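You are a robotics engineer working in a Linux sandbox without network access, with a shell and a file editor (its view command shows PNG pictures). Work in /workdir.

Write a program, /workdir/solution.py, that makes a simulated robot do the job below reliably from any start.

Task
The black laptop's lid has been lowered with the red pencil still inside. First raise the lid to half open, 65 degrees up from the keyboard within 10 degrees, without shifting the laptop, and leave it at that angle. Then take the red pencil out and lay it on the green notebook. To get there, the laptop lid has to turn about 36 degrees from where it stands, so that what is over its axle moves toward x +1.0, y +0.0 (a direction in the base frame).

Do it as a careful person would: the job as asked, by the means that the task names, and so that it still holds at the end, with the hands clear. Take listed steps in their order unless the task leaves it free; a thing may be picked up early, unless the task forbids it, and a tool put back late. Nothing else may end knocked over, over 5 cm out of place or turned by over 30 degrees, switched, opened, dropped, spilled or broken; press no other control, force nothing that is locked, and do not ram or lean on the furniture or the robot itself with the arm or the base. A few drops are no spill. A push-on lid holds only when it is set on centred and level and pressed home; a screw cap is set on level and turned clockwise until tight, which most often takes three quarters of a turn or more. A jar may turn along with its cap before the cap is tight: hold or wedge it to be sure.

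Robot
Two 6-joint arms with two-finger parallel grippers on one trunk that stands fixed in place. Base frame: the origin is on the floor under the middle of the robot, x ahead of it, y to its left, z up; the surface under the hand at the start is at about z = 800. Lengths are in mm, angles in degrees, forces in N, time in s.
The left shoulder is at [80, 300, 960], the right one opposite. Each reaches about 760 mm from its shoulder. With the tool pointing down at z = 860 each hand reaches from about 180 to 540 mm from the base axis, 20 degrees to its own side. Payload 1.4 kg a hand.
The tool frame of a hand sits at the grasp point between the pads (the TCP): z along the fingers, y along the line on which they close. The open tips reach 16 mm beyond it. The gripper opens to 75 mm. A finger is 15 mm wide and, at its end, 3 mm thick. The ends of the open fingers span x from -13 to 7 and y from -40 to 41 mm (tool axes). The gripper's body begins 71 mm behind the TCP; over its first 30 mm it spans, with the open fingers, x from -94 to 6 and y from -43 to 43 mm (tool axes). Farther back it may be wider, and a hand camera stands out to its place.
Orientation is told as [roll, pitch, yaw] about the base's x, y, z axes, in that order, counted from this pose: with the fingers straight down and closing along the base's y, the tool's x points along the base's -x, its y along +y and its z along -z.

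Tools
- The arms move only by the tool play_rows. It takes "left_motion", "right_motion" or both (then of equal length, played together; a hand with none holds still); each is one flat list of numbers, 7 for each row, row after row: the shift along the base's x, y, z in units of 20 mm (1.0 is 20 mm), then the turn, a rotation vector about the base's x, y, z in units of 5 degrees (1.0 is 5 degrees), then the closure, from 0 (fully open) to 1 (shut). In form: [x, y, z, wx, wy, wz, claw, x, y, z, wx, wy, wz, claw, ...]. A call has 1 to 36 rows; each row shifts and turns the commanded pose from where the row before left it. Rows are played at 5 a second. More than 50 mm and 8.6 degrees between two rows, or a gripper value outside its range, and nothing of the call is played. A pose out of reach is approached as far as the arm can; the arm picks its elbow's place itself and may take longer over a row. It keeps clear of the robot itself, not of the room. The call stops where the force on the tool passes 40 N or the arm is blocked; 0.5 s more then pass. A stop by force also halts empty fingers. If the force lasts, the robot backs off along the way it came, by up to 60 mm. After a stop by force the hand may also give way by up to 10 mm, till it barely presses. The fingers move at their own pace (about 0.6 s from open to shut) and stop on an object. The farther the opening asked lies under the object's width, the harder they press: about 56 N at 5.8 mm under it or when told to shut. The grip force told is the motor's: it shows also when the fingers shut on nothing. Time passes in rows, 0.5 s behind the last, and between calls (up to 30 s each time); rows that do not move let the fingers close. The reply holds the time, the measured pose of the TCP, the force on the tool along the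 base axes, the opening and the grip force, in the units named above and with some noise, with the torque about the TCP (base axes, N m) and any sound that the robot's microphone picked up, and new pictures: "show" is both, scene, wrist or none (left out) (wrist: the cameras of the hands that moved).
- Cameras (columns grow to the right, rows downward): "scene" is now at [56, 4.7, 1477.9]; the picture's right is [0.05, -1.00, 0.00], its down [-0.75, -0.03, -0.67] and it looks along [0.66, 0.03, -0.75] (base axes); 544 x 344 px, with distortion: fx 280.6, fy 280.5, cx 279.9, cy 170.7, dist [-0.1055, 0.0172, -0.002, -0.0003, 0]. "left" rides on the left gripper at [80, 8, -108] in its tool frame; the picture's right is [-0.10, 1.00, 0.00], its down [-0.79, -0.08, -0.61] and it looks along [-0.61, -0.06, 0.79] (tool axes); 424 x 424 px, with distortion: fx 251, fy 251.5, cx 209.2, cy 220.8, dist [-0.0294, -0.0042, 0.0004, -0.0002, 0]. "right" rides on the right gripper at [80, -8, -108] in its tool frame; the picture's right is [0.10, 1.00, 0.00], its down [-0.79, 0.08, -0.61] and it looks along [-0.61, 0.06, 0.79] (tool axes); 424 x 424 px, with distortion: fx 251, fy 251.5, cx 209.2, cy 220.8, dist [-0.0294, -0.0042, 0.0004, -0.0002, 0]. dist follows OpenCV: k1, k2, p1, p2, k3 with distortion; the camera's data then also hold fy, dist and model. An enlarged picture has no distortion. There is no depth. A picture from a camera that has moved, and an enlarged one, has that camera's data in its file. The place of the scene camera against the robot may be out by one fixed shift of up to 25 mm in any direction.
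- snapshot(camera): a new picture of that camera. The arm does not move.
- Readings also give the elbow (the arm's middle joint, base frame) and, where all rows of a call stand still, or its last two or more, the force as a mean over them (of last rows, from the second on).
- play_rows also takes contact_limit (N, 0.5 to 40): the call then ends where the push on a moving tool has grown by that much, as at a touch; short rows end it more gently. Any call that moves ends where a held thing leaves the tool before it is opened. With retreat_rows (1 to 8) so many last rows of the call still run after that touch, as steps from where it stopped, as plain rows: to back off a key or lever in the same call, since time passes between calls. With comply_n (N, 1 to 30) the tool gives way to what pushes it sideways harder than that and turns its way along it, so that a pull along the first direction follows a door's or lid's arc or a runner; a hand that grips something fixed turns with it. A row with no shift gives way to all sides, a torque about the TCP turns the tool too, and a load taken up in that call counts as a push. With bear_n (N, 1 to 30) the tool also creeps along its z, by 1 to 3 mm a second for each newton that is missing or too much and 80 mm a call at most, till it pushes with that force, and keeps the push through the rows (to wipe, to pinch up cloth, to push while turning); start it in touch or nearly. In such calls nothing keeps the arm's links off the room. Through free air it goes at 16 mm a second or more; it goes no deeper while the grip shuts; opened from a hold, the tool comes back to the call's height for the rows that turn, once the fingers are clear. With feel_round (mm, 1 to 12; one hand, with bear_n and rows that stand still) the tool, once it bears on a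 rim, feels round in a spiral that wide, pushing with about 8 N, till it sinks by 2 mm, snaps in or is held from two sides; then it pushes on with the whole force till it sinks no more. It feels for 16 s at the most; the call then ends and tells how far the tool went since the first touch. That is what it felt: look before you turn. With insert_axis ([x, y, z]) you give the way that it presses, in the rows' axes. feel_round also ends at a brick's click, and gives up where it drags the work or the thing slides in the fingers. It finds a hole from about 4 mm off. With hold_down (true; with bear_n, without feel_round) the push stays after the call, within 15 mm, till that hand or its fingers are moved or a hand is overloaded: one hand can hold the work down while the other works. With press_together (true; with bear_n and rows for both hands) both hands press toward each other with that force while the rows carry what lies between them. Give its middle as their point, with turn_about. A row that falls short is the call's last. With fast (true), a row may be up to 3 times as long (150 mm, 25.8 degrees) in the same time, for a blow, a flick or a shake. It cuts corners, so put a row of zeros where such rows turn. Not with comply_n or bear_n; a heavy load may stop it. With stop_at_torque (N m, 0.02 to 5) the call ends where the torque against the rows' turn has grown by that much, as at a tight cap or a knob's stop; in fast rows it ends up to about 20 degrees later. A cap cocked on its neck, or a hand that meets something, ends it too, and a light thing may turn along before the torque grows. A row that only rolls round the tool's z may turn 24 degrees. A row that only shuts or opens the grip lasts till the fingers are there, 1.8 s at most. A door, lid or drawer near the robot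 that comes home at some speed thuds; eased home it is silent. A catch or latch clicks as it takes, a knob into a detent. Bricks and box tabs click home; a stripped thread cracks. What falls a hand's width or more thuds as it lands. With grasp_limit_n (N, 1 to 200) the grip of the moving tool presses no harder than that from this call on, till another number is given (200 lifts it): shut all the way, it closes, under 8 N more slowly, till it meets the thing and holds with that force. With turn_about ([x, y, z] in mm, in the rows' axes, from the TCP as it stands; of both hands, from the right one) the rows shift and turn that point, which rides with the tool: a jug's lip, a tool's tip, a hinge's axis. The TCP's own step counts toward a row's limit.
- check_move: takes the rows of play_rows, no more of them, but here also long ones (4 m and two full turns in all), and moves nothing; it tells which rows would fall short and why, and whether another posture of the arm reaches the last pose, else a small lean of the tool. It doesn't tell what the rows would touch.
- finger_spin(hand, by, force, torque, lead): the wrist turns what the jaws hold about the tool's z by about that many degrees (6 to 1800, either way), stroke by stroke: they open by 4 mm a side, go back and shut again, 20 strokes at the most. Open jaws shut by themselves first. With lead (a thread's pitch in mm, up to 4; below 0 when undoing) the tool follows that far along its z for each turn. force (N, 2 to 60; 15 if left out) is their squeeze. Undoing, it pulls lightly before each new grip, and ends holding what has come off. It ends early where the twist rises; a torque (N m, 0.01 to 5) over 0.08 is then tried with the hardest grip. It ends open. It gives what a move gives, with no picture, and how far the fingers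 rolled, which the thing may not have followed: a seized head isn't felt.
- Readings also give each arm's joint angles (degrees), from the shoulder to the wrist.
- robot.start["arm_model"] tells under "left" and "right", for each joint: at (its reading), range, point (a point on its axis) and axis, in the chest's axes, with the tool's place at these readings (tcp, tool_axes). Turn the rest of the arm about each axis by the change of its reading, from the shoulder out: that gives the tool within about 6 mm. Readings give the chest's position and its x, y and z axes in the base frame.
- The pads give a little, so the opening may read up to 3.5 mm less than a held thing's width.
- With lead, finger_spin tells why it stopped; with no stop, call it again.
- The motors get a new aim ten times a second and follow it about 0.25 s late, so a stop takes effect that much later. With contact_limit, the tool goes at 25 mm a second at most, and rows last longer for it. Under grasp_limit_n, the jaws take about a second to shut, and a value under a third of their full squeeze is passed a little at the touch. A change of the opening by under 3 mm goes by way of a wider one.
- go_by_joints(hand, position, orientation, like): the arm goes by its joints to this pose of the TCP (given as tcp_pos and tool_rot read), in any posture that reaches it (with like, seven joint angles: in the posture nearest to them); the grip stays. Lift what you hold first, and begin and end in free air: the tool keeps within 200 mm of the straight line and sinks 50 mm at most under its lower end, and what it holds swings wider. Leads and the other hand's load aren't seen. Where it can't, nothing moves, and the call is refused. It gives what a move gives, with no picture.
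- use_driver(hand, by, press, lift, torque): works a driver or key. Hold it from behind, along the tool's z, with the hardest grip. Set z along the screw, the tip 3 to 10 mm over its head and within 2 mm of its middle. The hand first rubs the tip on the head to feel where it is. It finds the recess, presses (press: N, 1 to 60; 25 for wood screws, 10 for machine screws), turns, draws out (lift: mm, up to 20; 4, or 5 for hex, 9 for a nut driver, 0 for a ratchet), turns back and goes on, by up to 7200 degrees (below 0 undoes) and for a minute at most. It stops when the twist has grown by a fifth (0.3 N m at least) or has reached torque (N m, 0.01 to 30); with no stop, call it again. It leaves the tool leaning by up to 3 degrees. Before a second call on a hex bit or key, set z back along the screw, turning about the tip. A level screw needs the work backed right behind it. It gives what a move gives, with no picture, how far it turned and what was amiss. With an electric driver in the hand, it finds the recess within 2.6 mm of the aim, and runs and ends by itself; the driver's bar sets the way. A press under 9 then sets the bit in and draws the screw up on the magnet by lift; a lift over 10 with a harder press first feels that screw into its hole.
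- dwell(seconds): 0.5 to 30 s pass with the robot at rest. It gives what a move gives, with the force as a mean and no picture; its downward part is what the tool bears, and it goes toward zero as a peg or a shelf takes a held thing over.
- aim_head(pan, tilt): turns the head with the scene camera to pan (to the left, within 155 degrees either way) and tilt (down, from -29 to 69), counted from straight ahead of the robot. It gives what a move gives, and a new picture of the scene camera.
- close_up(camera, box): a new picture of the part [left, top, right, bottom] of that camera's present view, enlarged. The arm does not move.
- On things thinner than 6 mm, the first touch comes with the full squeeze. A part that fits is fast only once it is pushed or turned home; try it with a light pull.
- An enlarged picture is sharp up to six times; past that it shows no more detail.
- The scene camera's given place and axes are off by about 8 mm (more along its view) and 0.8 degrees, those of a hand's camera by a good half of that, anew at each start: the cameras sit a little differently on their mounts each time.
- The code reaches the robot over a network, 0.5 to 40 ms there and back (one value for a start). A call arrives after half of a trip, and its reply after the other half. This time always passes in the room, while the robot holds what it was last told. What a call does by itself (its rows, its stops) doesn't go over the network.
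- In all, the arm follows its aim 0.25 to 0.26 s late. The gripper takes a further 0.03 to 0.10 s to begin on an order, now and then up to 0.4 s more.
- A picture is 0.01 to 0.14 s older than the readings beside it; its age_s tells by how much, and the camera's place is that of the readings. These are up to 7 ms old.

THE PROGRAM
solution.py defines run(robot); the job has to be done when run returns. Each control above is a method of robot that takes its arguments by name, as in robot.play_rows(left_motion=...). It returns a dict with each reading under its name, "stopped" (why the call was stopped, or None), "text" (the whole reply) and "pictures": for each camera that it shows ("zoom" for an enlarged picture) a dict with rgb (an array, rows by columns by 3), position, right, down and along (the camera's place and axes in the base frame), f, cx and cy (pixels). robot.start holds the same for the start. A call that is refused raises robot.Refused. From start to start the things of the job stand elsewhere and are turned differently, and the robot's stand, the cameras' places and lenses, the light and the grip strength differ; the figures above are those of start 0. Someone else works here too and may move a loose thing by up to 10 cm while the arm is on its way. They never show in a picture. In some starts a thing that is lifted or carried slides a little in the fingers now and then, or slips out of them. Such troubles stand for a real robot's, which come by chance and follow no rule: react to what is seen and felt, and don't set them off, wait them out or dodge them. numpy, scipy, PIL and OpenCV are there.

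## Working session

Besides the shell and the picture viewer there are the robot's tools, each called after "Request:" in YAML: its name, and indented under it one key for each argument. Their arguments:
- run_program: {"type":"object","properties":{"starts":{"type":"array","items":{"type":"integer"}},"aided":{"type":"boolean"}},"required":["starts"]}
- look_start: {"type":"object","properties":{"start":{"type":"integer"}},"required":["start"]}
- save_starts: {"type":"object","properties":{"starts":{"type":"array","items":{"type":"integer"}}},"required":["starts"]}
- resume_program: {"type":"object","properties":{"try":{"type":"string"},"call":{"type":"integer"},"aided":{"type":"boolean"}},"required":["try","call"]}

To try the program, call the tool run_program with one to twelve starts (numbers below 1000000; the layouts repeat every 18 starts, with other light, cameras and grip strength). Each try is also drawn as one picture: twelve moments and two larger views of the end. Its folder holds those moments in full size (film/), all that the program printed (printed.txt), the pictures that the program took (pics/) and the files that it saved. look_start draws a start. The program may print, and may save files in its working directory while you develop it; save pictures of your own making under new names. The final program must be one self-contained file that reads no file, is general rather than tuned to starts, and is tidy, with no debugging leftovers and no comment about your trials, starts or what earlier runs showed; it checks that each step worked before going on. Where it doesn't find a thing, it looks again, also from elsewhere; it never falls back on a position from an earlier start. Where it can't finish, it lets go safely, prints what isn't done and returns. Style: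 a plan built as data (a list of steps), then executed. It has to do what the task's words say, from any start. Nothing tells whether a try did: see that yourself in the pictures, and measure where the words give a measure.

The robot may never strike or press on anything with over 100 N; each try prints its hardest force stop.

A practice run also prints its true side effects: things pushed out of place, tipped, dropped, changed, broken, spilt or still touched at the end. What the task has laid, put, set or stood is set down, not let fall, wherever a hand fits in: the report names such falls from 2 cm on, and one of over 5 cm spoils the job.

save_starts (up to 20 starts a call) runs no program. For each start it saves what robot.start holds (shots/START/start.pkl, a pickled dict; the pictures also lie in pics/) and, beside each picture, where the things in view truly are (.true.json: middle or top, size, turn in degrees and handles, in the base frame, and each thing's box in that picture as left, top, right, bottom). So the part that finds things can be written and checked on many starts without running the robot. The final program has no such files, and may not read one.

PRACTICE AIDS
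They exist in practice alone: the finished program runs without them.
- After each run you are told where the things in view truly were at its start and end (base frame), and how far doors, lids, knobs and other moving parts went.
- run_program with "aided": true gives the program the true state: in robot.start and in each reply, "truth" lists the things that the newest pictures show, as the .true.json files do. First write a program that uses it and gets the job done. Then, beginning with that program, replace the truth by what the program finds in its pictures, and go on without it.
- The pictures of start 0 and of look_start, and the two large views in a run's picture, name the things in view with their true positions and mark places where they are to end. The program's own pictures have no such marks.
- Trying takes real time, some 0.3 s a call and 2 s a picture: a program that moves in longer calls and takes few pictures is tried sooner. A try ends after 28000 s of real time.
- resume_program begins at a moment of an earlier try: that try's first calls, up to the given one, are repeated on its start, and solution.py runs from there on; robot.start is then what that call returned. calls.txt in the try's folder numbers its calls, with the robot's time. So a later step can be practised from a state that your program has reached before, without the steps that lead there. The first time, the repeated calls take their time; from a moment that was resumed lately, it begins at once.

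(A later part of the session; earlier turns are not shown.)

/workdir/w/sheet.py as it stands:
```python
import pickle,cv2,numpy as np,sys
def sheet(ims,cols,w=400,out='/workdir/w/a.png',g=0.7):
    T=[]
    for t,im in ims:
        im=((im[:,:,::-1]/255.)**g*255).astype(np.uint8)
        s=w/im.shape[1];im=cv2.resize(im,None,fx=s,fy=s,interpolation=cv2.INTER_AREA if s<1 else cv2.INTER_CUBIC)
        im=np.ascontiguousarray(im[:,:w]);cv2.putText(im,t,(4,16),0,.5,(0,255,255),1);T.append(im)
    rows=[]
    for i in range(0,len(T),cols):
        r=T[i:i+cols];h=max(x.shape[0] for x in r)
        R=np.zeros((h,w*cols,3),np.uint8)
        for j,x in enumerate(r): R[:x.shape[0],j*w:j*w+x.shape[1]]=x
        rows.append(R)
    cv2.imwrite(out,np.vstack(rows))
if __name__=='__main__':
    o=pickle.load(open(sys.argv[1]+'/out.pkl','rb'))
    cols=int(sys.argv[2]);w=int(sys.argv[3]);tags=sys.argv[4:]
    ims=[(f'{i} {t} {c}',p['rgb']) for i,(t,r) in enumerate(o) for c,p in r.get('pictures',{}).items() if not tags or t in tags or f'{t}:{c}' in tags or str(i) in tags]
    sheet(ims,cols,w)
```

View /workdir/w/a.png

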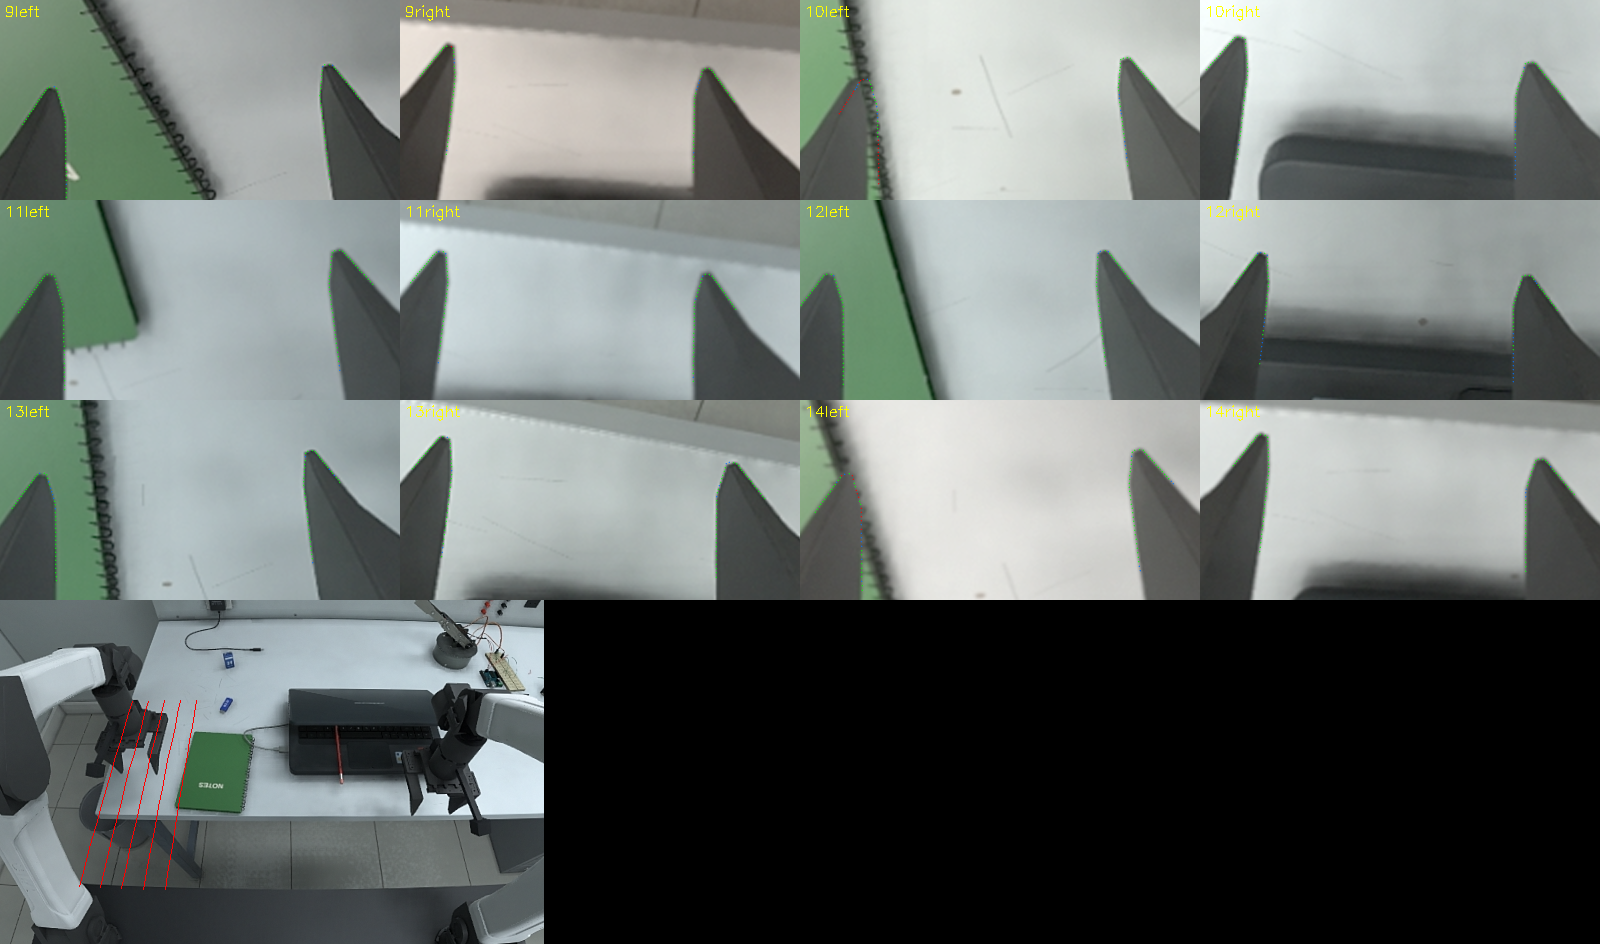

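```bash
cd /workdir; ls; ls w runs; cat w/geo.py; cat w/shape.py
```

```text
pics
runs
shots
solution.py
start0
w
runs:
002_start1
003_start0
004_start0
005_start0
006_start1
006_start2
006_start3
006_start4
006_start5
006_start6
006_start7
006_start8

w:
S.pkl
a.png
b.png
camerr.py
fing.py
fing2.py
geo.py
kin.py
lib0.py
m0.png
m1.png
mont.py
multi.py
shape.py
shape2.py
shape3.py
sheet.py
tab.py
tips.py
x.pkl
import numpy as np,cv2,pickle
from scipy.spatial import ConvexHull
from scipy.spatial.transform import Rotation
from scipy.ndimage import map_coordinates, gaussian_filter1d
X,Y,Z=np.eye(3)
def turn(v): return Rotation.from_rotvec(np.radians(v)).as_matrix()
def unit(v): return v/np.linalg.norm(v,axis=-1,keepdims=True)
class View:
    def __init__(s,pic):
        s.rgb=pic['rgb'];s.eye=np.array(pic['position'],float)
        u,_,vt=np.linalg.svd(np.column_stack([pic['right'],pic['down'],pic['along']]));s.axes=u@vt
        s.f=np.array([pic['f'],pic.get('fy',pic['f'])]);s.c=np.array([pic['cx'],pic['cy']])
        s.dist=np.array(pic.get('dist',np.zeros(5)),float)
    def placed(s,eye,axes):
        import copy
        v=copy.copy(s);v.eye=eye;v.axes=axes;return v
    def pixels(s,P):
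        d=(np.asarray(P,float)-s.eye)@s.axes
        xy=d[...,:2]/np.maximum(d[...,2:],1e-3);x,y=xy[...,0],xy[...,1]
        k1,k2,p1,p2,_=s.dist;r=np.minimum(x*x+y*y,2.5);g=1+k1*r+k2*r*r
        return np.stack([x*g+2*p1*x*y+p2*(r+2*x*x),y*g+p1*(r+2*y*y)+2*p2*x*y],-1)*s.f+s.c
class Solid:
    def __init__(s,pts):
        h=ConvexHull(pts);s.pts=pts;s.planes=h.equations;s.mid=pts.mean(0)
        e=[(i,j,*np.delete(h.simplices[i],k)) for i,ns in enumerate(h.neighbors) for k,j in enumerate(ns) if i<j]
        s.edges=np.array(e)
    def outline(s,eye,step):
        front=s.planes[:,:3]@eye+s.planes[:,3]>0
        P,T=[],[]
        for i,j,a,b in s.edges[front[s.edges[:,0]]!=front[s.edges[:,1]]]:
            a,b=s.pts[a],s.pts[b];L=np.linalg.norm(b-a);n=max(1,round(L/step))
            if L<step/3: continue
            out=unit(np.cross(a-eye,b-eye));out*=np.sign(out@(a-s.mid))
            P.append(a+(b-a)*((np.arange(n)+.5)/n)[:,None]);T.append(np.tile(out,(n,1)))
        return np.vstack(P),np.vstack(T)
    def crosses(s,eye,P,margin):
        a=s.planes[:,:3]@eye+s.planes[:,3]-margin;b=(P-eye)@s.planes[:,:3].T
        t=-a/np.where(np.abs(b)<1e-9,1e-9,b)
        return np.where(b<0,t,0).max(1)<np.where(b>0,t,np.inf).min(1)
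def slab(x0,x1,half,r0,r1,rings):
    pts=[]
    for z,inset in rings:
        for xe,sx,r in((x0,-1,r0),(x1,1,r1)):
            for sy in(-1,1):
                for a in np.radians([0,22.5,45,67.5,90]):
                    q=max(r-inset,.5)
                    pts.append([xe+sx*(q*np.cos(a)-q-inset),sy*(half-inset-q+q*np.sin(a)),z])
    return Solid(np.array(pts))
def search(img,uv,n,reach):
    s=np.arange(-reach-2,reach+2.01,.5);t=n[:,::-1]*[1,-1]
    prof=0
    for k in(-1.5,0,1.5):
        q=uv[:,None]+n[:,None]*s[:,None]+k*t[:,None]
        prof=prof+map_coordinates(img,[q[...,1],q[...,0]],order=1,mode='nearest')/3
    g=gaussian_filter1d(prof,1.5,axis=1,order=1)*2
    w=g*np.exp(-.5*(s/reach)**2);w[:,:4]=w[:,-4:]=-9
    i=w.argmax(1);k=np.arange(len(i));a,b,c=g[k,i-1],g[k,i],g[k,i+1]
    peak=(b>=a)&(b>=c)
    return s[i]+np.where(peak,.25*(a-c)/np.minimum(a-2*b+c,-1e-9),0),b*peak
import sys,glob;sys.path.insert(0,'/workdir/w')
from geo import *
from sheet import sheet
np.set_printoptions(precision=1,suppress=True,linewidth=200)
names='xf xb half rf rb zb ib zb2 zt2 zt it  L L0 lhalf lr lr0 t0 t1 t2 li sx0 sx1 sh'.split()
S0=dict(xf=-243,xb=1,half=187,rf=15,rb=8,zb=3,ib=6,zb2=12,zt2=28,zt=30.5,it=2,L=239,L0=0,lhalf=187,lr=12,lr0=5,t0=2,t1=8,t2=12,li=4,sx0=-218,sx1=-25,sh=172)
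def shapes(S):
    return [slab(S['xf'],S['xb'],S['half'],S['rf'],S['rb'],[(S['zb'],S['ib']),(S['zb2'],0),(S['zt2'],0),(S['zt'],S['it'])]),
            slab(-S['L'],S['L0'],S['lhalf'],S['lr'],S['lr0'],[(S['t0'],0),(S['t1'],0),(S['t2'],S['li'])]),
            slab(S['sx0'],S['sx1'],S['sh'],.6,.6,[(S['t0'],0),(S['t0']+.1,0)])]
def poses(piv,ang):
    Rb=turn(X*-0.35)
    Rl=Rb@turn(Y*ang)
    return [(Rb,piv-Rb@[0,0,29]),(Rl,piv),(Rl,piv)]
def items():
    out=[]
    for d in sorted(glob.glob('/workdir/runs/006_start*')):
        o=pickle.load(open(d+'/out.pkl','rb'));lid=None
        for t,r in o:
            for x in r.get('truth',[]):
                if x['name']=='laptop lid': lid=x
            if t in('zshut','zopen','vantage','pre','look','above60','above30','touched'):
                cam=[c for c in r['pictures'] if c!='scene'][0]
                h='left' if cam=='left' else 'right'
                v=View(r['pictures'][cam])
                out.append(dict(tag=d[-1]+t,v=v,piv=np.array(lid['pivot'],float),ang=lid['now'],hand=cam!='zoom',about=np.array(r.get(h+'_tcp_pos',[0,0,0])) if cam!='zoom' else v.eye,r=r,cam=cam,x=np.zeros(6)))
    return out
def cam(it,x):
    R=turn(x[:3]);v=it['v'];return v.placed(it['about']+R@(v.eye-it['about'])+x[3:],R@v.axes)
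def grip_free(uv,it):
    if not it['hand']: return np.ones(len(uv),bool)
    op=it['r'].get(it['cam']+'_opening',26)
    return (uv[:,1]<170)|((uv[:,1]<300)&(np.abs(uv[:,0]-212)>25+op*.9+(uv[:,1]-170)*.75))
def samples(it,sol,v):
    ps=poses(it['piv'],it['ang']);out=[]
    eyes=[(v.eye-t)@R for R,t in ps]
    for k,(R,t) in enumerate(ps):
        if k==2 and eyes[2][2]>-25: continue
        P,N=sol[k].outline(eyes[k],7)
        W=P@R.T+t;uv=v.pixels(W);n=unit(v.pixels(W+N@R.T*.2)-uv)
        if k==2: n=-n
        h,w=v.rgb.shape[:2]
        ok=(uv>4).all(1)&(uv<[w-5,h-5]).all(1)&((W-v.eye)@v.axes[:,2]>20)&grip_free(uv,it)
        if k<2:
            j=1-k;ok&=~sol[j].crosses(eyes[j],(W-ps[j][1])@ps[j][0],2)
        out.append((k,P[ok],N[ok],uv[ok],n[ok]))
    return out
def gray(it):
    if 'g' not in it:
        g=it['v'].rgb.astype(np.float32).mean(2);it['g']=np.log(g/np.percentile(g,85)+.15)
    return it['g']
def coarse(it,sol):
    v=cam(it,it['x']);sm=samples(it,sol,v);uv=np.vstack([s[3] for s in sm]);n=np.vstack([s[4] for s in sm])
    g=cv2.GaussianBlur(gray(it),(0,0),2);best=(-9,)
    sh=np.stack(np.meshgrid(np.arange(-56,57,4),np.arange(-56,57,4)),-1).reshape(-1,1,2)
    for roll in (range(-8,9,2) if it['hand'] else [0]):
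        c,s=np.cos(np.radians(roll)),np.sin(np.radians(roll));M=np.array([[c,-s],[s,c]]);m=uv.mean(0)
        q=(uv-m)@M.T+m+sh;nn=n@M.T
        f=lambda p:map_coordinates(g,[p[...,1],p[...,0]],order=0,mode='nearest')
        sc=(f(q+5*nn)-f(q-5*nn)).mean(1);i=sc.argmax()
        if sc[i]>best[0]: best=(sc[i],q[i]-uv)
    return sm,np.sum(best[1]*n,1)
def world(it,sm):
    ps=poses(it['piv'],it['ang']);return np.vstack([P@ps[k][0].T+ps[k][1] for k,P,*_ in sm])
def step(it,sol,reach,pre=None,apply=True):
    v=cam(it,it['x'])
    sm=pre[0] if pre else samples(it,sol,v)
    W=world(it,sm);uv=np.vstack([s[3] for s in sm]);n=np.vstack([s[4] for s in sm])
    if pre: d=pre[1];w=np.ones(len(d))*.1
    else:
        d,g=search(gray(it),uv,n,reach);w=np.clip(g/.12,0,1)**2*(g>.02)
    J=np.stack([np.sum((cam(it,it['x']+e*.01).pixels(W)-uv)*n,1)/.01 for e in np.eye(6)],1)
    sig=np.array([4,4,4,10,10,10.] if it['hand'] else [.8,.8,.8,20,20,20])
    dx=np.zeros(6)
    for _ in range(5):
        ww=w/(1+((d-J@dx)/max(.7,reach/4))**2)*.3
        dx=np.linalg.solve(J.T@(J*ww[:,None])+np.diag(sig**-2),J.T@(ww*d)-it['x']/sig**2)
    if apply: it['x']=it['x']+dx
    it['res']=d-J@dx;it['w']=w;it['dbg']=(uv,n,d,w)
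    return sm,W,uv,n,d,ww,J,sig
def draw(it,z=1):
    im=cv2.resize(it['v'].rgb,None,fx=z,fy=z,interpolation=cv2.INTER_CUBIC);uv,n,d,w=it['dbg']
    for p,e,ww in zip(uv,d,w): cv2.circle(im,tuple(((p+.5)*z-.5).round().astype(int)),1,(0,255,0) if abs(e)<1.2 and ww>.1 else (255,0,0) if e>0 else (0,80,255),-1)
    return im
if __name__=='__main__':
    I=items();S=dict(S0);sol=shapes(S)
    prev=None
    for it in I:
        if it['tag'][1:] in('above60','above30','touched','pre'):
            it['x']=prev['x'].copy()
            if it['tag'][1:]=='pre': step(it,sol,0,coarse(it,sol))
        else: step(it,sol,0,coarse(it,sol))
        for reach in(16,12,8,6,4,3,3): step(it,sol,reach)
        prev=it
    pickle.dump([it['x'] for it in I],open('/workdir/w/x.pkl','wb'))
    for it in I: print(it['tag'],it['x'],np.round(np.median(np.abs(it['res'])),2),end=' | ' if it['tag'][1:] not in('zopen','touched') else '\n')
    sheet([(it['tag'],draw(it)) for it in I if it['tag'][0] in '58'],4,400)
```

```bash
cd /workdir; cat w/shape2.py; cat w/fing2.py; cat w/kin.py
```

```text
import sys,glob;sys.path.insert(0,'/workdir/w')
from geo import *
from sheet import sheet
import shape as sh
np.set_printoptions(precision=1,suppress=True,linewidth=200)
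def outline(s,eye,step):
    front=s.planes[:,:3]@eye+s.planes[:,3]>0
    A=[]
    for i,j,ia,ib in s.edges[front[s.edges[:,0]]!=front[s.edges[:,1]]]:
        a,b=s.pts[ia],s.pts[ib];L=np.linalg.norm(b-a);n=max(1,round(L/step))
        if L<step/3: continue
        out=unit(np.cross(a-eye,b-eye));out*=np.sign(out@(a-s.mid))
        A+=[(ia,ib,(k+.5)/n,*out) for k in range(n)]
    return np.array(A)
def at(s,A): return s.pts[A[:,0].astype(int)]*(1-A[:,2:3])+s.pts[A[:,1].astype(int)]*A[:,2:3]
def joint(I,S,shapes,free,sampler,reaches,prior=3.):
    S0=dict(S)
    for reach in reaches:
        sol=shapes(S);pert=[shapes({**S,k:S[k]+.05}) for k in free]
        H=np.eye(len(free))/prior**2;g=np.array([S0[k]-S[k] for k in free])/prior**2;back=[]
        for it in I:
            v=it['cam_fn'](it,it['x']);sm=sampler(it,sol,v)
            Wf=lambda so:np.vstack([at(so[k],A)@R.T+t for k,A,R,t,_ in sm])
            W=Wf(sol);uv=v.pixels(W);n=np.vstack([s[4] for s in sm])
            d,gr=search(it['g'],uv,n,reach);w=np.clip(gr/it['gs'],0,1)**2*(gr>it['gs']/6)
            it['dbg']=(uv,n,d,w);it['res']=np.median(np.abs(d[w>.1]))
            w=w/(1+(d/max(.7,reach/3))**2)*.3
            J=np.stack([np.sum((it['cam_fn'](it,it['x']+e*.01).pixels(W)-uv)*n,1)/.01 for e in np.eye(6)],1)
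            K=np.stack([np.sum((v.pixels(Wf(p))-uv)*n,1)/.05 for p in pert],1)
            A=J.T@(J*w[:,None])+np.diag(it['sig']**-2.);B=J.T@(K*w[:,None]);b=J.T@(w*d)-it['x']/it['sig']**2
            Ai=np.linalg.inv(A);H+=K.T@(K*w[:,None])-B.T@Ai@B;g+=K.T@(w*d)-B.T@Ai@b;back.append((Ai,B,b))
        ds=np.linalg.solve(H,g)
        for k,e in zip(free,ds): S[k]+=e
        for it,(Ai,B,b) in zip(I,back): it['x']=it['x']+Ai@(b-B@ds)
    print({k:(round(float(S[k]),1),round(float(e),1)) for k,e in zip(free,np.sqrt(np.diag(np.linalg.inv(H))))})
def lap_sampler(it,sol,v):
    ps=sh.poses(it['piv'],it['ang']);out=[]
    eyes=[(v.eye-t)@R for R,t in ps]
    for k,(R,t) in enumerate(ps):
        if k==2 and eyes[2][2]>-25: continue
        A=outline(sol[k],eyes[k],7);W=at(sol[k],A)@R.T+t;uv=v.pixels(W);n=unit(v.pixels(W+A[:,3:]@R.T*.2)-uv)
        if k==2: n=-n
        h,w=v.rgb.shape[:2]
        ok=(uv>4).all(1)&(uv<[w-5,h-5]).all(1)&((W-v.eye)@v.axes[:,2]>20)&sh.grip_free(uv,it)
        if k<2:
            j=1-k;ok&=~sol[j].crosses(eyes[j],(W-ps[j][1])@ps[j][0],2)
        out.append((k,A[ok],R,t,n[ok]))
    return out
if __name__=='__main__':
    I=sh.items()
    for it,x in zip(I,pickle.load(open('/workdir/w/x.pkl','rb'))):
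        it['x']=x;sh.gray(it);it['gs']=.12;it['cam_fn']=sh.cam;it['sig']=np.array([4,4,4,10,10,10.] if it['hand'] else [.8,.8,.8,20,20,20])
    I=[it for it in I if it['tag'][1:] in('zshut','zopen','vantage','look','pre') and it['tag'] not in('5look','6look','5pre','7pre')]
    S=dict(sh.S0);S.update(sx0=-220,sx1=-28)
    free=[k for k in S if k not in('half','zt')]
    joint(I,S,sh.shapes,free,lap_sampler,[8,8,6,6,5,5,4,4,3,3,3,3,3,3])
    pickle.dump(S,open('/workdir/w/S.pkl','wb'))
    for it in I: print(it['tag'],it['x'],round(it['res'],2),end=' | ' if it['tag'][1:] not in('look',) else '\n')
    sheet([(it['tag'],sh.draw(it,2)) for it in I if it['tag'] in('1zshut','1zopen','1look','3pre','3look','3vantage')],3,540)
import sys,glob;sys.path.insert(0,'/workdir/w')
from geo import *
from sheet import sheet
import shape as sh, shape2 as s2
np.set_printoptions(precision=1,suppress=True,linewidth=200)
R0=np.diag([-1.,1,-1])
def shapes(S):
    return [Solid(np.array([[x,sy*(37.5+y),z] for z,xs,ys in((S['zt'],(S['a0'],S['b0']),(0,S['h0'])),(-6,(S['a1'],S['b1']),(S['g1'],S['h1']))) for x in xs for y in ys])) for sy in(-1,1)]
def sampler(it,sol,v):
    out=[]
    for k in(0,1):
        A=s2.outline(sol[k],v.eye,1.2);W=s2.at(sol[k],A);uv=v.pixels(W);n=unit(v.pixels(W+A[:,3:]*.2)-uv);ok=W[:,2]>-3
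        out.append((k,A[ok],np.eye(3),np.zeros(3),n[ok]))
    return out
I=[];S=dict(zt=16,a0=-3,b0=7,h0=2.5,a1=-18,b1=7,g1=0,h1=7)
for s in range(18):
    d=pickle.load(open(f'/workdir/shots/{s}/start.pkl','rb'))
    for h in('left','right'):
        v=View(d['pictures'][h]);R=Rotation.from_euler('xyz',d[h+'_tool_rot'],degrees=True).as_matrix()@R0
        v=v.placed((v.eye-d[h+'_tcp_pos'])@R,R.T@v.axes);g=v.rgb.astype(np.float32).max(2)
        it=dict(tag=f'{s}{h}',v=v,about=v.eye,x=np.zeros(6),cam_fn=sh.cam,g=np.log(g/np.percentile(g,85)+.15),gs=.12,sig=np.array([.01,.01,.01,4,4,4]));I.append(it)
        sol=shapes(S);sm=sampler(it,sol,v);W=np.vstack([s2.at(sol[k],A) for k,A,*_ in sm]);n=np.vstack([m[4] for m in sm]);gb=cv2.GaussianBlur(it['g'],(0,0),1.2)
        T=np.stack(np.meshgrid(*[np.arange(-12,12.1,1.5)]*3),-1).reshape(-1,3);q=v.pixels(W[None]-T[:,None])
        f=lambda p:map_coordinates(gb,[p[...,1],p[...,0]],order=1,mode='nearest')
        it['x'][3:]=T[(f(q+2*n)-f(q-2*n)).mean(1).argmax()]
s2.joint(I,S,shapes,['a0','b0','h0','a1','b1','g1','h1'],sampler,[5,4,4,3,3,3,2,2,2,2])
Xs=np.array([it['x'][3:] for it in I]);print(Xs.T,Xs.mean(0),Xs.std(0),np.array([it['res'] for it in I]))
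sheet([(it['tag'],sh.draw(it,4)[640:1040,480:1280]) for it in I[18:30]],4,400)
# left wall
d=pickle.load(open('/workdir/shots/6/start.pkl','rb'));v=View(d['pictures']['scene'])
im=v.rgb.copy()
for y in(500,600,700,800,900):
    cv2.polylines(im,[v.pixels([[x,y,0] for x in range(300,1500,100)]).astype(np.int32)],False,(255,0,0),1)
a=cv2.imread('/workdir/w/a.png');b=np.zeros((344,1600,3),np.uint8);b[:,:544]=im[:,:,::-1];cv2.imwrite('/workdir/w/a.png',np.vstack([a,b]))
import numpy as np,pickle
from scipy.spatial.transform import Rotation as Rot
from scipy.optimize import least_squares
D=pickle.load(open('/workdir/shots/0/start.pkl','rb'))
R0=np.diag([-1.,1,-1])
def rpy(r,p,y): return Rot.from_euler('xyz',[r,p,y],degrees=True).as_matrix()@R0
def fk(side,q,pts=False,D=D):
    m=D['arm_model'][side]
    R=np.eye(3);t=np.zeros(3);P=[]
    for i in range(7):
        a=np.array(m['axis'][i]);p=np.array(m['point'][i])
        P.append(R@p+t+[0,0,960])
        if i==2: continue
        Ri=Rot.from_rotvec(a/np.linalg.norm(a)*np.radians(q[i]-m['at'][i])).as_matrix()
        t=R@(p-Ri@p)+t;R=R@Ri
    out=(R@np.array(m['tcp'])+t+[0,0,960],R@np.array(m['tool_axes']).T)
    return out+(P,) if pts else out
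def ik(side,p,R,q0=None):
    m=D['arm_model'][side];idx=[0,1,3,4,5,6]
    lo=np.array(m['range'])[idx,0];hi=np.array(m['range'])[idx,1]
    def f(x):
        q=np.zeros(7);q[idx]=x
        pp,RR=fk(side,q)
        return np.r_[pp-p,3*np.degrees(Rot.from_matrix(RR@R.T).as_rotvec())]
    x0=np.array(m['at'] if q0 is None else q0)[idx]
    r=least_squares(f,np.clip(x0,lo+1,hi-1),bounds=(lo,hi))
    q=np.zeros(7);q[idx]=r.x
    return q,np.linalg.norm(r.fun)
if __name__=='__main__':
    np.set_printoptions(precision=0,suppress=True)
    for side in('left','right'):
        for p in([430,-38,845],[480,-88,845],[480,-138,845],[430,-138,845]):
            for pit in(15,25,35,45):
                q,e=ik(side,np.array(p),rpy(0,-pit,0));print(side,p,pit,q,round(e,1))
    for p in([386,236,825],[477,209,825],[342,208,825],[421,129,825],[470,184,825]):
        for pit in(25,35,40,45,50):
            yaw=np.degrees(np.arctan2(p[1]+300,p[0]-60))
            q,e=ik('right',np.array(p),rpy(0,-pit,yaw));print('place right',p,pit,round(yaw),q,round(e,1))
    for side in('left','right'):
      for p in([400,-110,920],[440,-110,930],[490,-160,930],[580,-160,1030],[580,-210,1030],[580,-50,1030]):
        for pit in(60,75,90):
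            for yaw in (0,np.degrees(np.arctan2(p[1]-(300 if side=='left' else -300),p[0]-60))):
                q,e=ik(side,np.array(p),rpy(0,-pit,yaw));print('lid',side,p,pit,round(yaw),q,round(e,1))
```

```bash
cd /workdir; cat solution.py; cat w/multi.py; nproc; free -g
```

```text
import pickle
import numpy as np
from scipy.spatial.transform import Rotation as Rot
np.set_printoptions(precision=1,suppress=True,linewidth=200)
R0=np.diag([-1.,1,-1])
def rpy(r,p,y): return Rot.from_euler('xyz',[r,p,y],degrees=True).as_matrix()@R0
def rot(axis,deg): return Rot.from_rotvec(np.array(axis,float)*np.radians(deg)).as_matrix()
def ori(pitch,yaw=0,spin=0): return rpy(0,-pitch,yaw)@rot([0,0,1],spin)
class B:
    def __init__(s,robot):
        s.r=robot;s.last=robot.start;s.claw={'left':0.,'right':0.};s.log=[]
    def pose(s,h): return np.array(s.last[h+'_tcp_pos']),rpy(*s.last[h+'_tool_rot'])
    def rel(s,h,d,w=(0,0,0),claw=None,step=30,hold=1,tag='',**kw):
        if claw is not None: s.claw[h]=claw
        d=np.array(d,float);w=np.array(w,float)
        n=max(1,int(np.ceil(max(np.linalg.norm(d)/step,np.linalg.norm(w)/6))))
        rows=[list(d/n/20)+list(w/n/5)+[s.claw[h]]]*n+[[0]*6+[s.claw[h]]]*hold
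        p0,_=s.pose(h)
        r=s.r.play_rows(**{h+'_motion':[float(v) for x in rows for v in x]},**kw)
        s.last=r;s.log.append((tag,r))
        p1,_=s.pose(h)
        print(tag,h,'t',r['t'],'cmd',d,'got',p1-p0,'at',p1,r[h+'_tool_rot'],'F',r[h+'_ft_force'],'op',r[h+'_opening'],r['stopped'])
        return r
    def to(s,h,p,R,**kw):
        p0,Ra=s.pose(h)
        return s.rel(h,np.array(p)-p0,np.degrees(Rot.from_matrix(R@Ra.T).as_rotvec()),**kw)
    def pic(s,cam,box=None,tag=''):
        r=s.r.snapshot(camera=cam) if box is None else s.r.close_up(camera=cam,box=[int(v) for v in box])
        s.log.append((tag,r));return r
    def truth(s,name):
        for t,r in s.log[::-1]+[('',s.r.start)]:
            for x in r.get('truth',[]):
                if x['name']==name: return x
    def save(s): pickle.dump(s.log,open('out.pkl','wb'))
def proj(c,P):
    d=np.atleast_2d(P)-c['position'];z=d@c['along'];x=d@c['right']/z;y=d@c['down']/z
    if 'dist' in c:
        k1,k2,p1,p2,k3=c['dist'];r=x*x+y*y;g=1+k1*r+k2*r*r
        x,y=x*g+2*p1*x*y+p2*(r+2*x*x),y*g+p1*(r+2*y*y)+2*p2*x*y
    return np.c_[c['f']*x+c['cx'],c.get('fy',c['f'])*y+c['cy']]
import io,contextlib
def run(robot):
    buf=io.StringIO()
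    b=B(robot)
    with contextlib.redirect_stdout(buf):
        try: main(robot,b)
        except Exception as e: print('EXC',repr(e))
    open('log.txt','w').write(buf.getvalue())
    seen={}
    for i,(t,r) in enumerate(b.log):
        for x in r.get('truth',[]):
            if x['name'] in('pencil','notebook','laptop'):
                k=x['name'];v=np.array(x['centre'])
                if k in seen and np.linalg.norm(v-seen[k])>6: print(i,t,k,seen[k],'->',v,x['yaw'])
                seen[k]=v
    b.save()
def box(c,P,m=8):
    u=proj(c,np.array(P));return [max(0,u[:,0].min()-m),max(0,u[:,1].min()-m),min(544,u[:,0].max()+m),min(344,u[:,1].max()+m)]
def touch(b,h,tag):
    z0=b.pose(h)[0][2];zs=[z0]
    for i in range(18):
        b.rel(h,[0,0,-3],tag=f'{tag}{i}',step=1.5);zs.append(b.pose(h)[0][2])
        if i>=3 and zs[-4]-zs[-1]<2.5: break
def main(robot,b):
    b.rel('right',[-50,0,10],tag='back')
    b.to('right',[210,-470,950],ori(0,-30),tag='parkr',claw=1,step=45)
    b.to('left',[310,440,970],ori(0,20),tag='park',step=45)
    r=robot.aim_head(pan=-4,tilt=56); b.log.append(('head',r)); sc=r['pictures']['scene']
    L=b.truth('laptop lid');piv=np.array(L['pivot'])
    lb=box(sc,[piv+[x,y,z] for x,z in((-270,-30),(20,-30),(-100,230)) for y in(-215,215)])
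    b.pic('scene',lb,'zshut')
    b.to('right',piv+[-330,-20,250],ori(25,0),tag='vantage',show='wrist',step=45)
    b.to('right',piv+[-270,-20,100],ori(75,0,-90),tag='pre',show='wrist')
    def arc(a,r=222): return piv+[-r*np.cos(np.radians(a)),-20,r*np.sin(np.radians(a))]
    R=ori(75,0,-90);tip=R[:,2]*16
    b.to('right',arc(22)-tip,R,tag='in',step=15,show='wrist')
    for a in (29,35,41,47,53,58,62,65):
        b.to('right',arc(a)-tip,R,tag=f'arc{a}',step=8)
        if a in(41,53,65): b.pic('scene',lb,f'zarc{a}');print(b.truth('laptop lid'))
    b.rel('right',[-110,0,-20],tag='out')
    b.to('right',[260,-430,1000],ori(20,-20),tag='away',show='scene',step=45)
    b.pic('scene',lb,'zopen');print(b.truth('laptop lid'))
    h='left'
    for attempt in range(1):
        P=b.truth('pencil');pen=np.array(P['centre'])
        b.pic('scene',box(sc,[pen+[x,y,0] for x in(-120,120) for y in(-90,90)]),'zpen')
        nb=np.array(b.truth('notebook')['centre'])
        b.pic('scene',box(sc,[nb+[x,y,0] for x in(-160,160) for y in(-160,160)]),'znb')
        b.to(h,[360,200,1020],ori(30,-20),claw=0.65,step=45)
        b.to(h,pen+[-90,0,150],ori(30,0),tag='look',show='both',step=45)
        P=b.truth('pencil');pen=np.array(P['centre']);yaw=(P['yaw']+90)%180-90
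        R=ori(40,yaw,0);tip=R@np.array([0,0,16.]);u=rot([0,0,1],yaw)[:,0]
        g=pen-12*u+[0,0,-4]-tip
        b.to(h,g-20*u+[0,0,65],R,tag='above60',show='wrist')
        P=b.truth('pencil');pen=np.array(P['centre']);g=pen-12*u+[0,0,-4]-tip
        b.to(h,g+[0,0,30],R,tag='above30',step=10,show='wrist')
        touch(b,h,'down')
        b.pic(h,None,'touched')
        b.rel(h,[0,0,5],tag='ease')
        b.rel(h,[0,0,0],claw=1,tag='shut',hold=3)
        b.rel(h,[0,0,35],tag='lift',show='wrist',step=8)
        nb=b.truth('notebook');c=np.array(nb['centre'])
        R=ori(40,-20,0);tip=R@np.array([0,0,16.])
        g=c+[0,0,7]-tip
        b.to(h,g+[0,0,55],R,tag='over',step=20,show='both')
        nb=b.truth('notebook');c=np.array(nb['centre']);g=c+[0,0,7]-tip
        b.to(h,g+[0,0,30],R,tag='over30',step=10,show='wrist')
        r=b.rel(h,[0,0,-45],tag='pdown',step=2,contact_limit=4,show='wrist');print(r['text'])
        b.rel(h,[0,0,0],claw=0.75,tag='open',show='wrist',hold=3)
        b.rel(h,[0,0,60],tag='up',show='wrist',step=10)
        b.to('left',[310,440,970],ori(0,20),tag='end',step=45,show='scene')
        b.pic('scene',box(sc,[c+[x,y,0] for x in(-160,160) for y in(-160,160)]),'zend')
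import pickle,sys
sys.path.insert(0,'/workdir/w')
from sheet import sheet
cols=int(sys.argv[1]);w=int(sys.argv[2]);runs=sys.argv[3].split(',');tags=sys.argv[4:]
ims=[]
for rn in runs:
    o=pickle.load(open(f'/workdir/runs/{rn}/out.pkl','rb'))
    ims+=[(f'{rn[4:]} {i} {t}',p['rgb']) for i,(t,r) in enumerate(o) for c,p in r.get('pictures',{}).items() if t in tags or f'{t}:{c}' in tags]
sheet(ims,cols,w)
2
               total        used        free      shared  buff/cache   available
Mem:               3           0           3           0           0           3
Swap:              0           0           0
```

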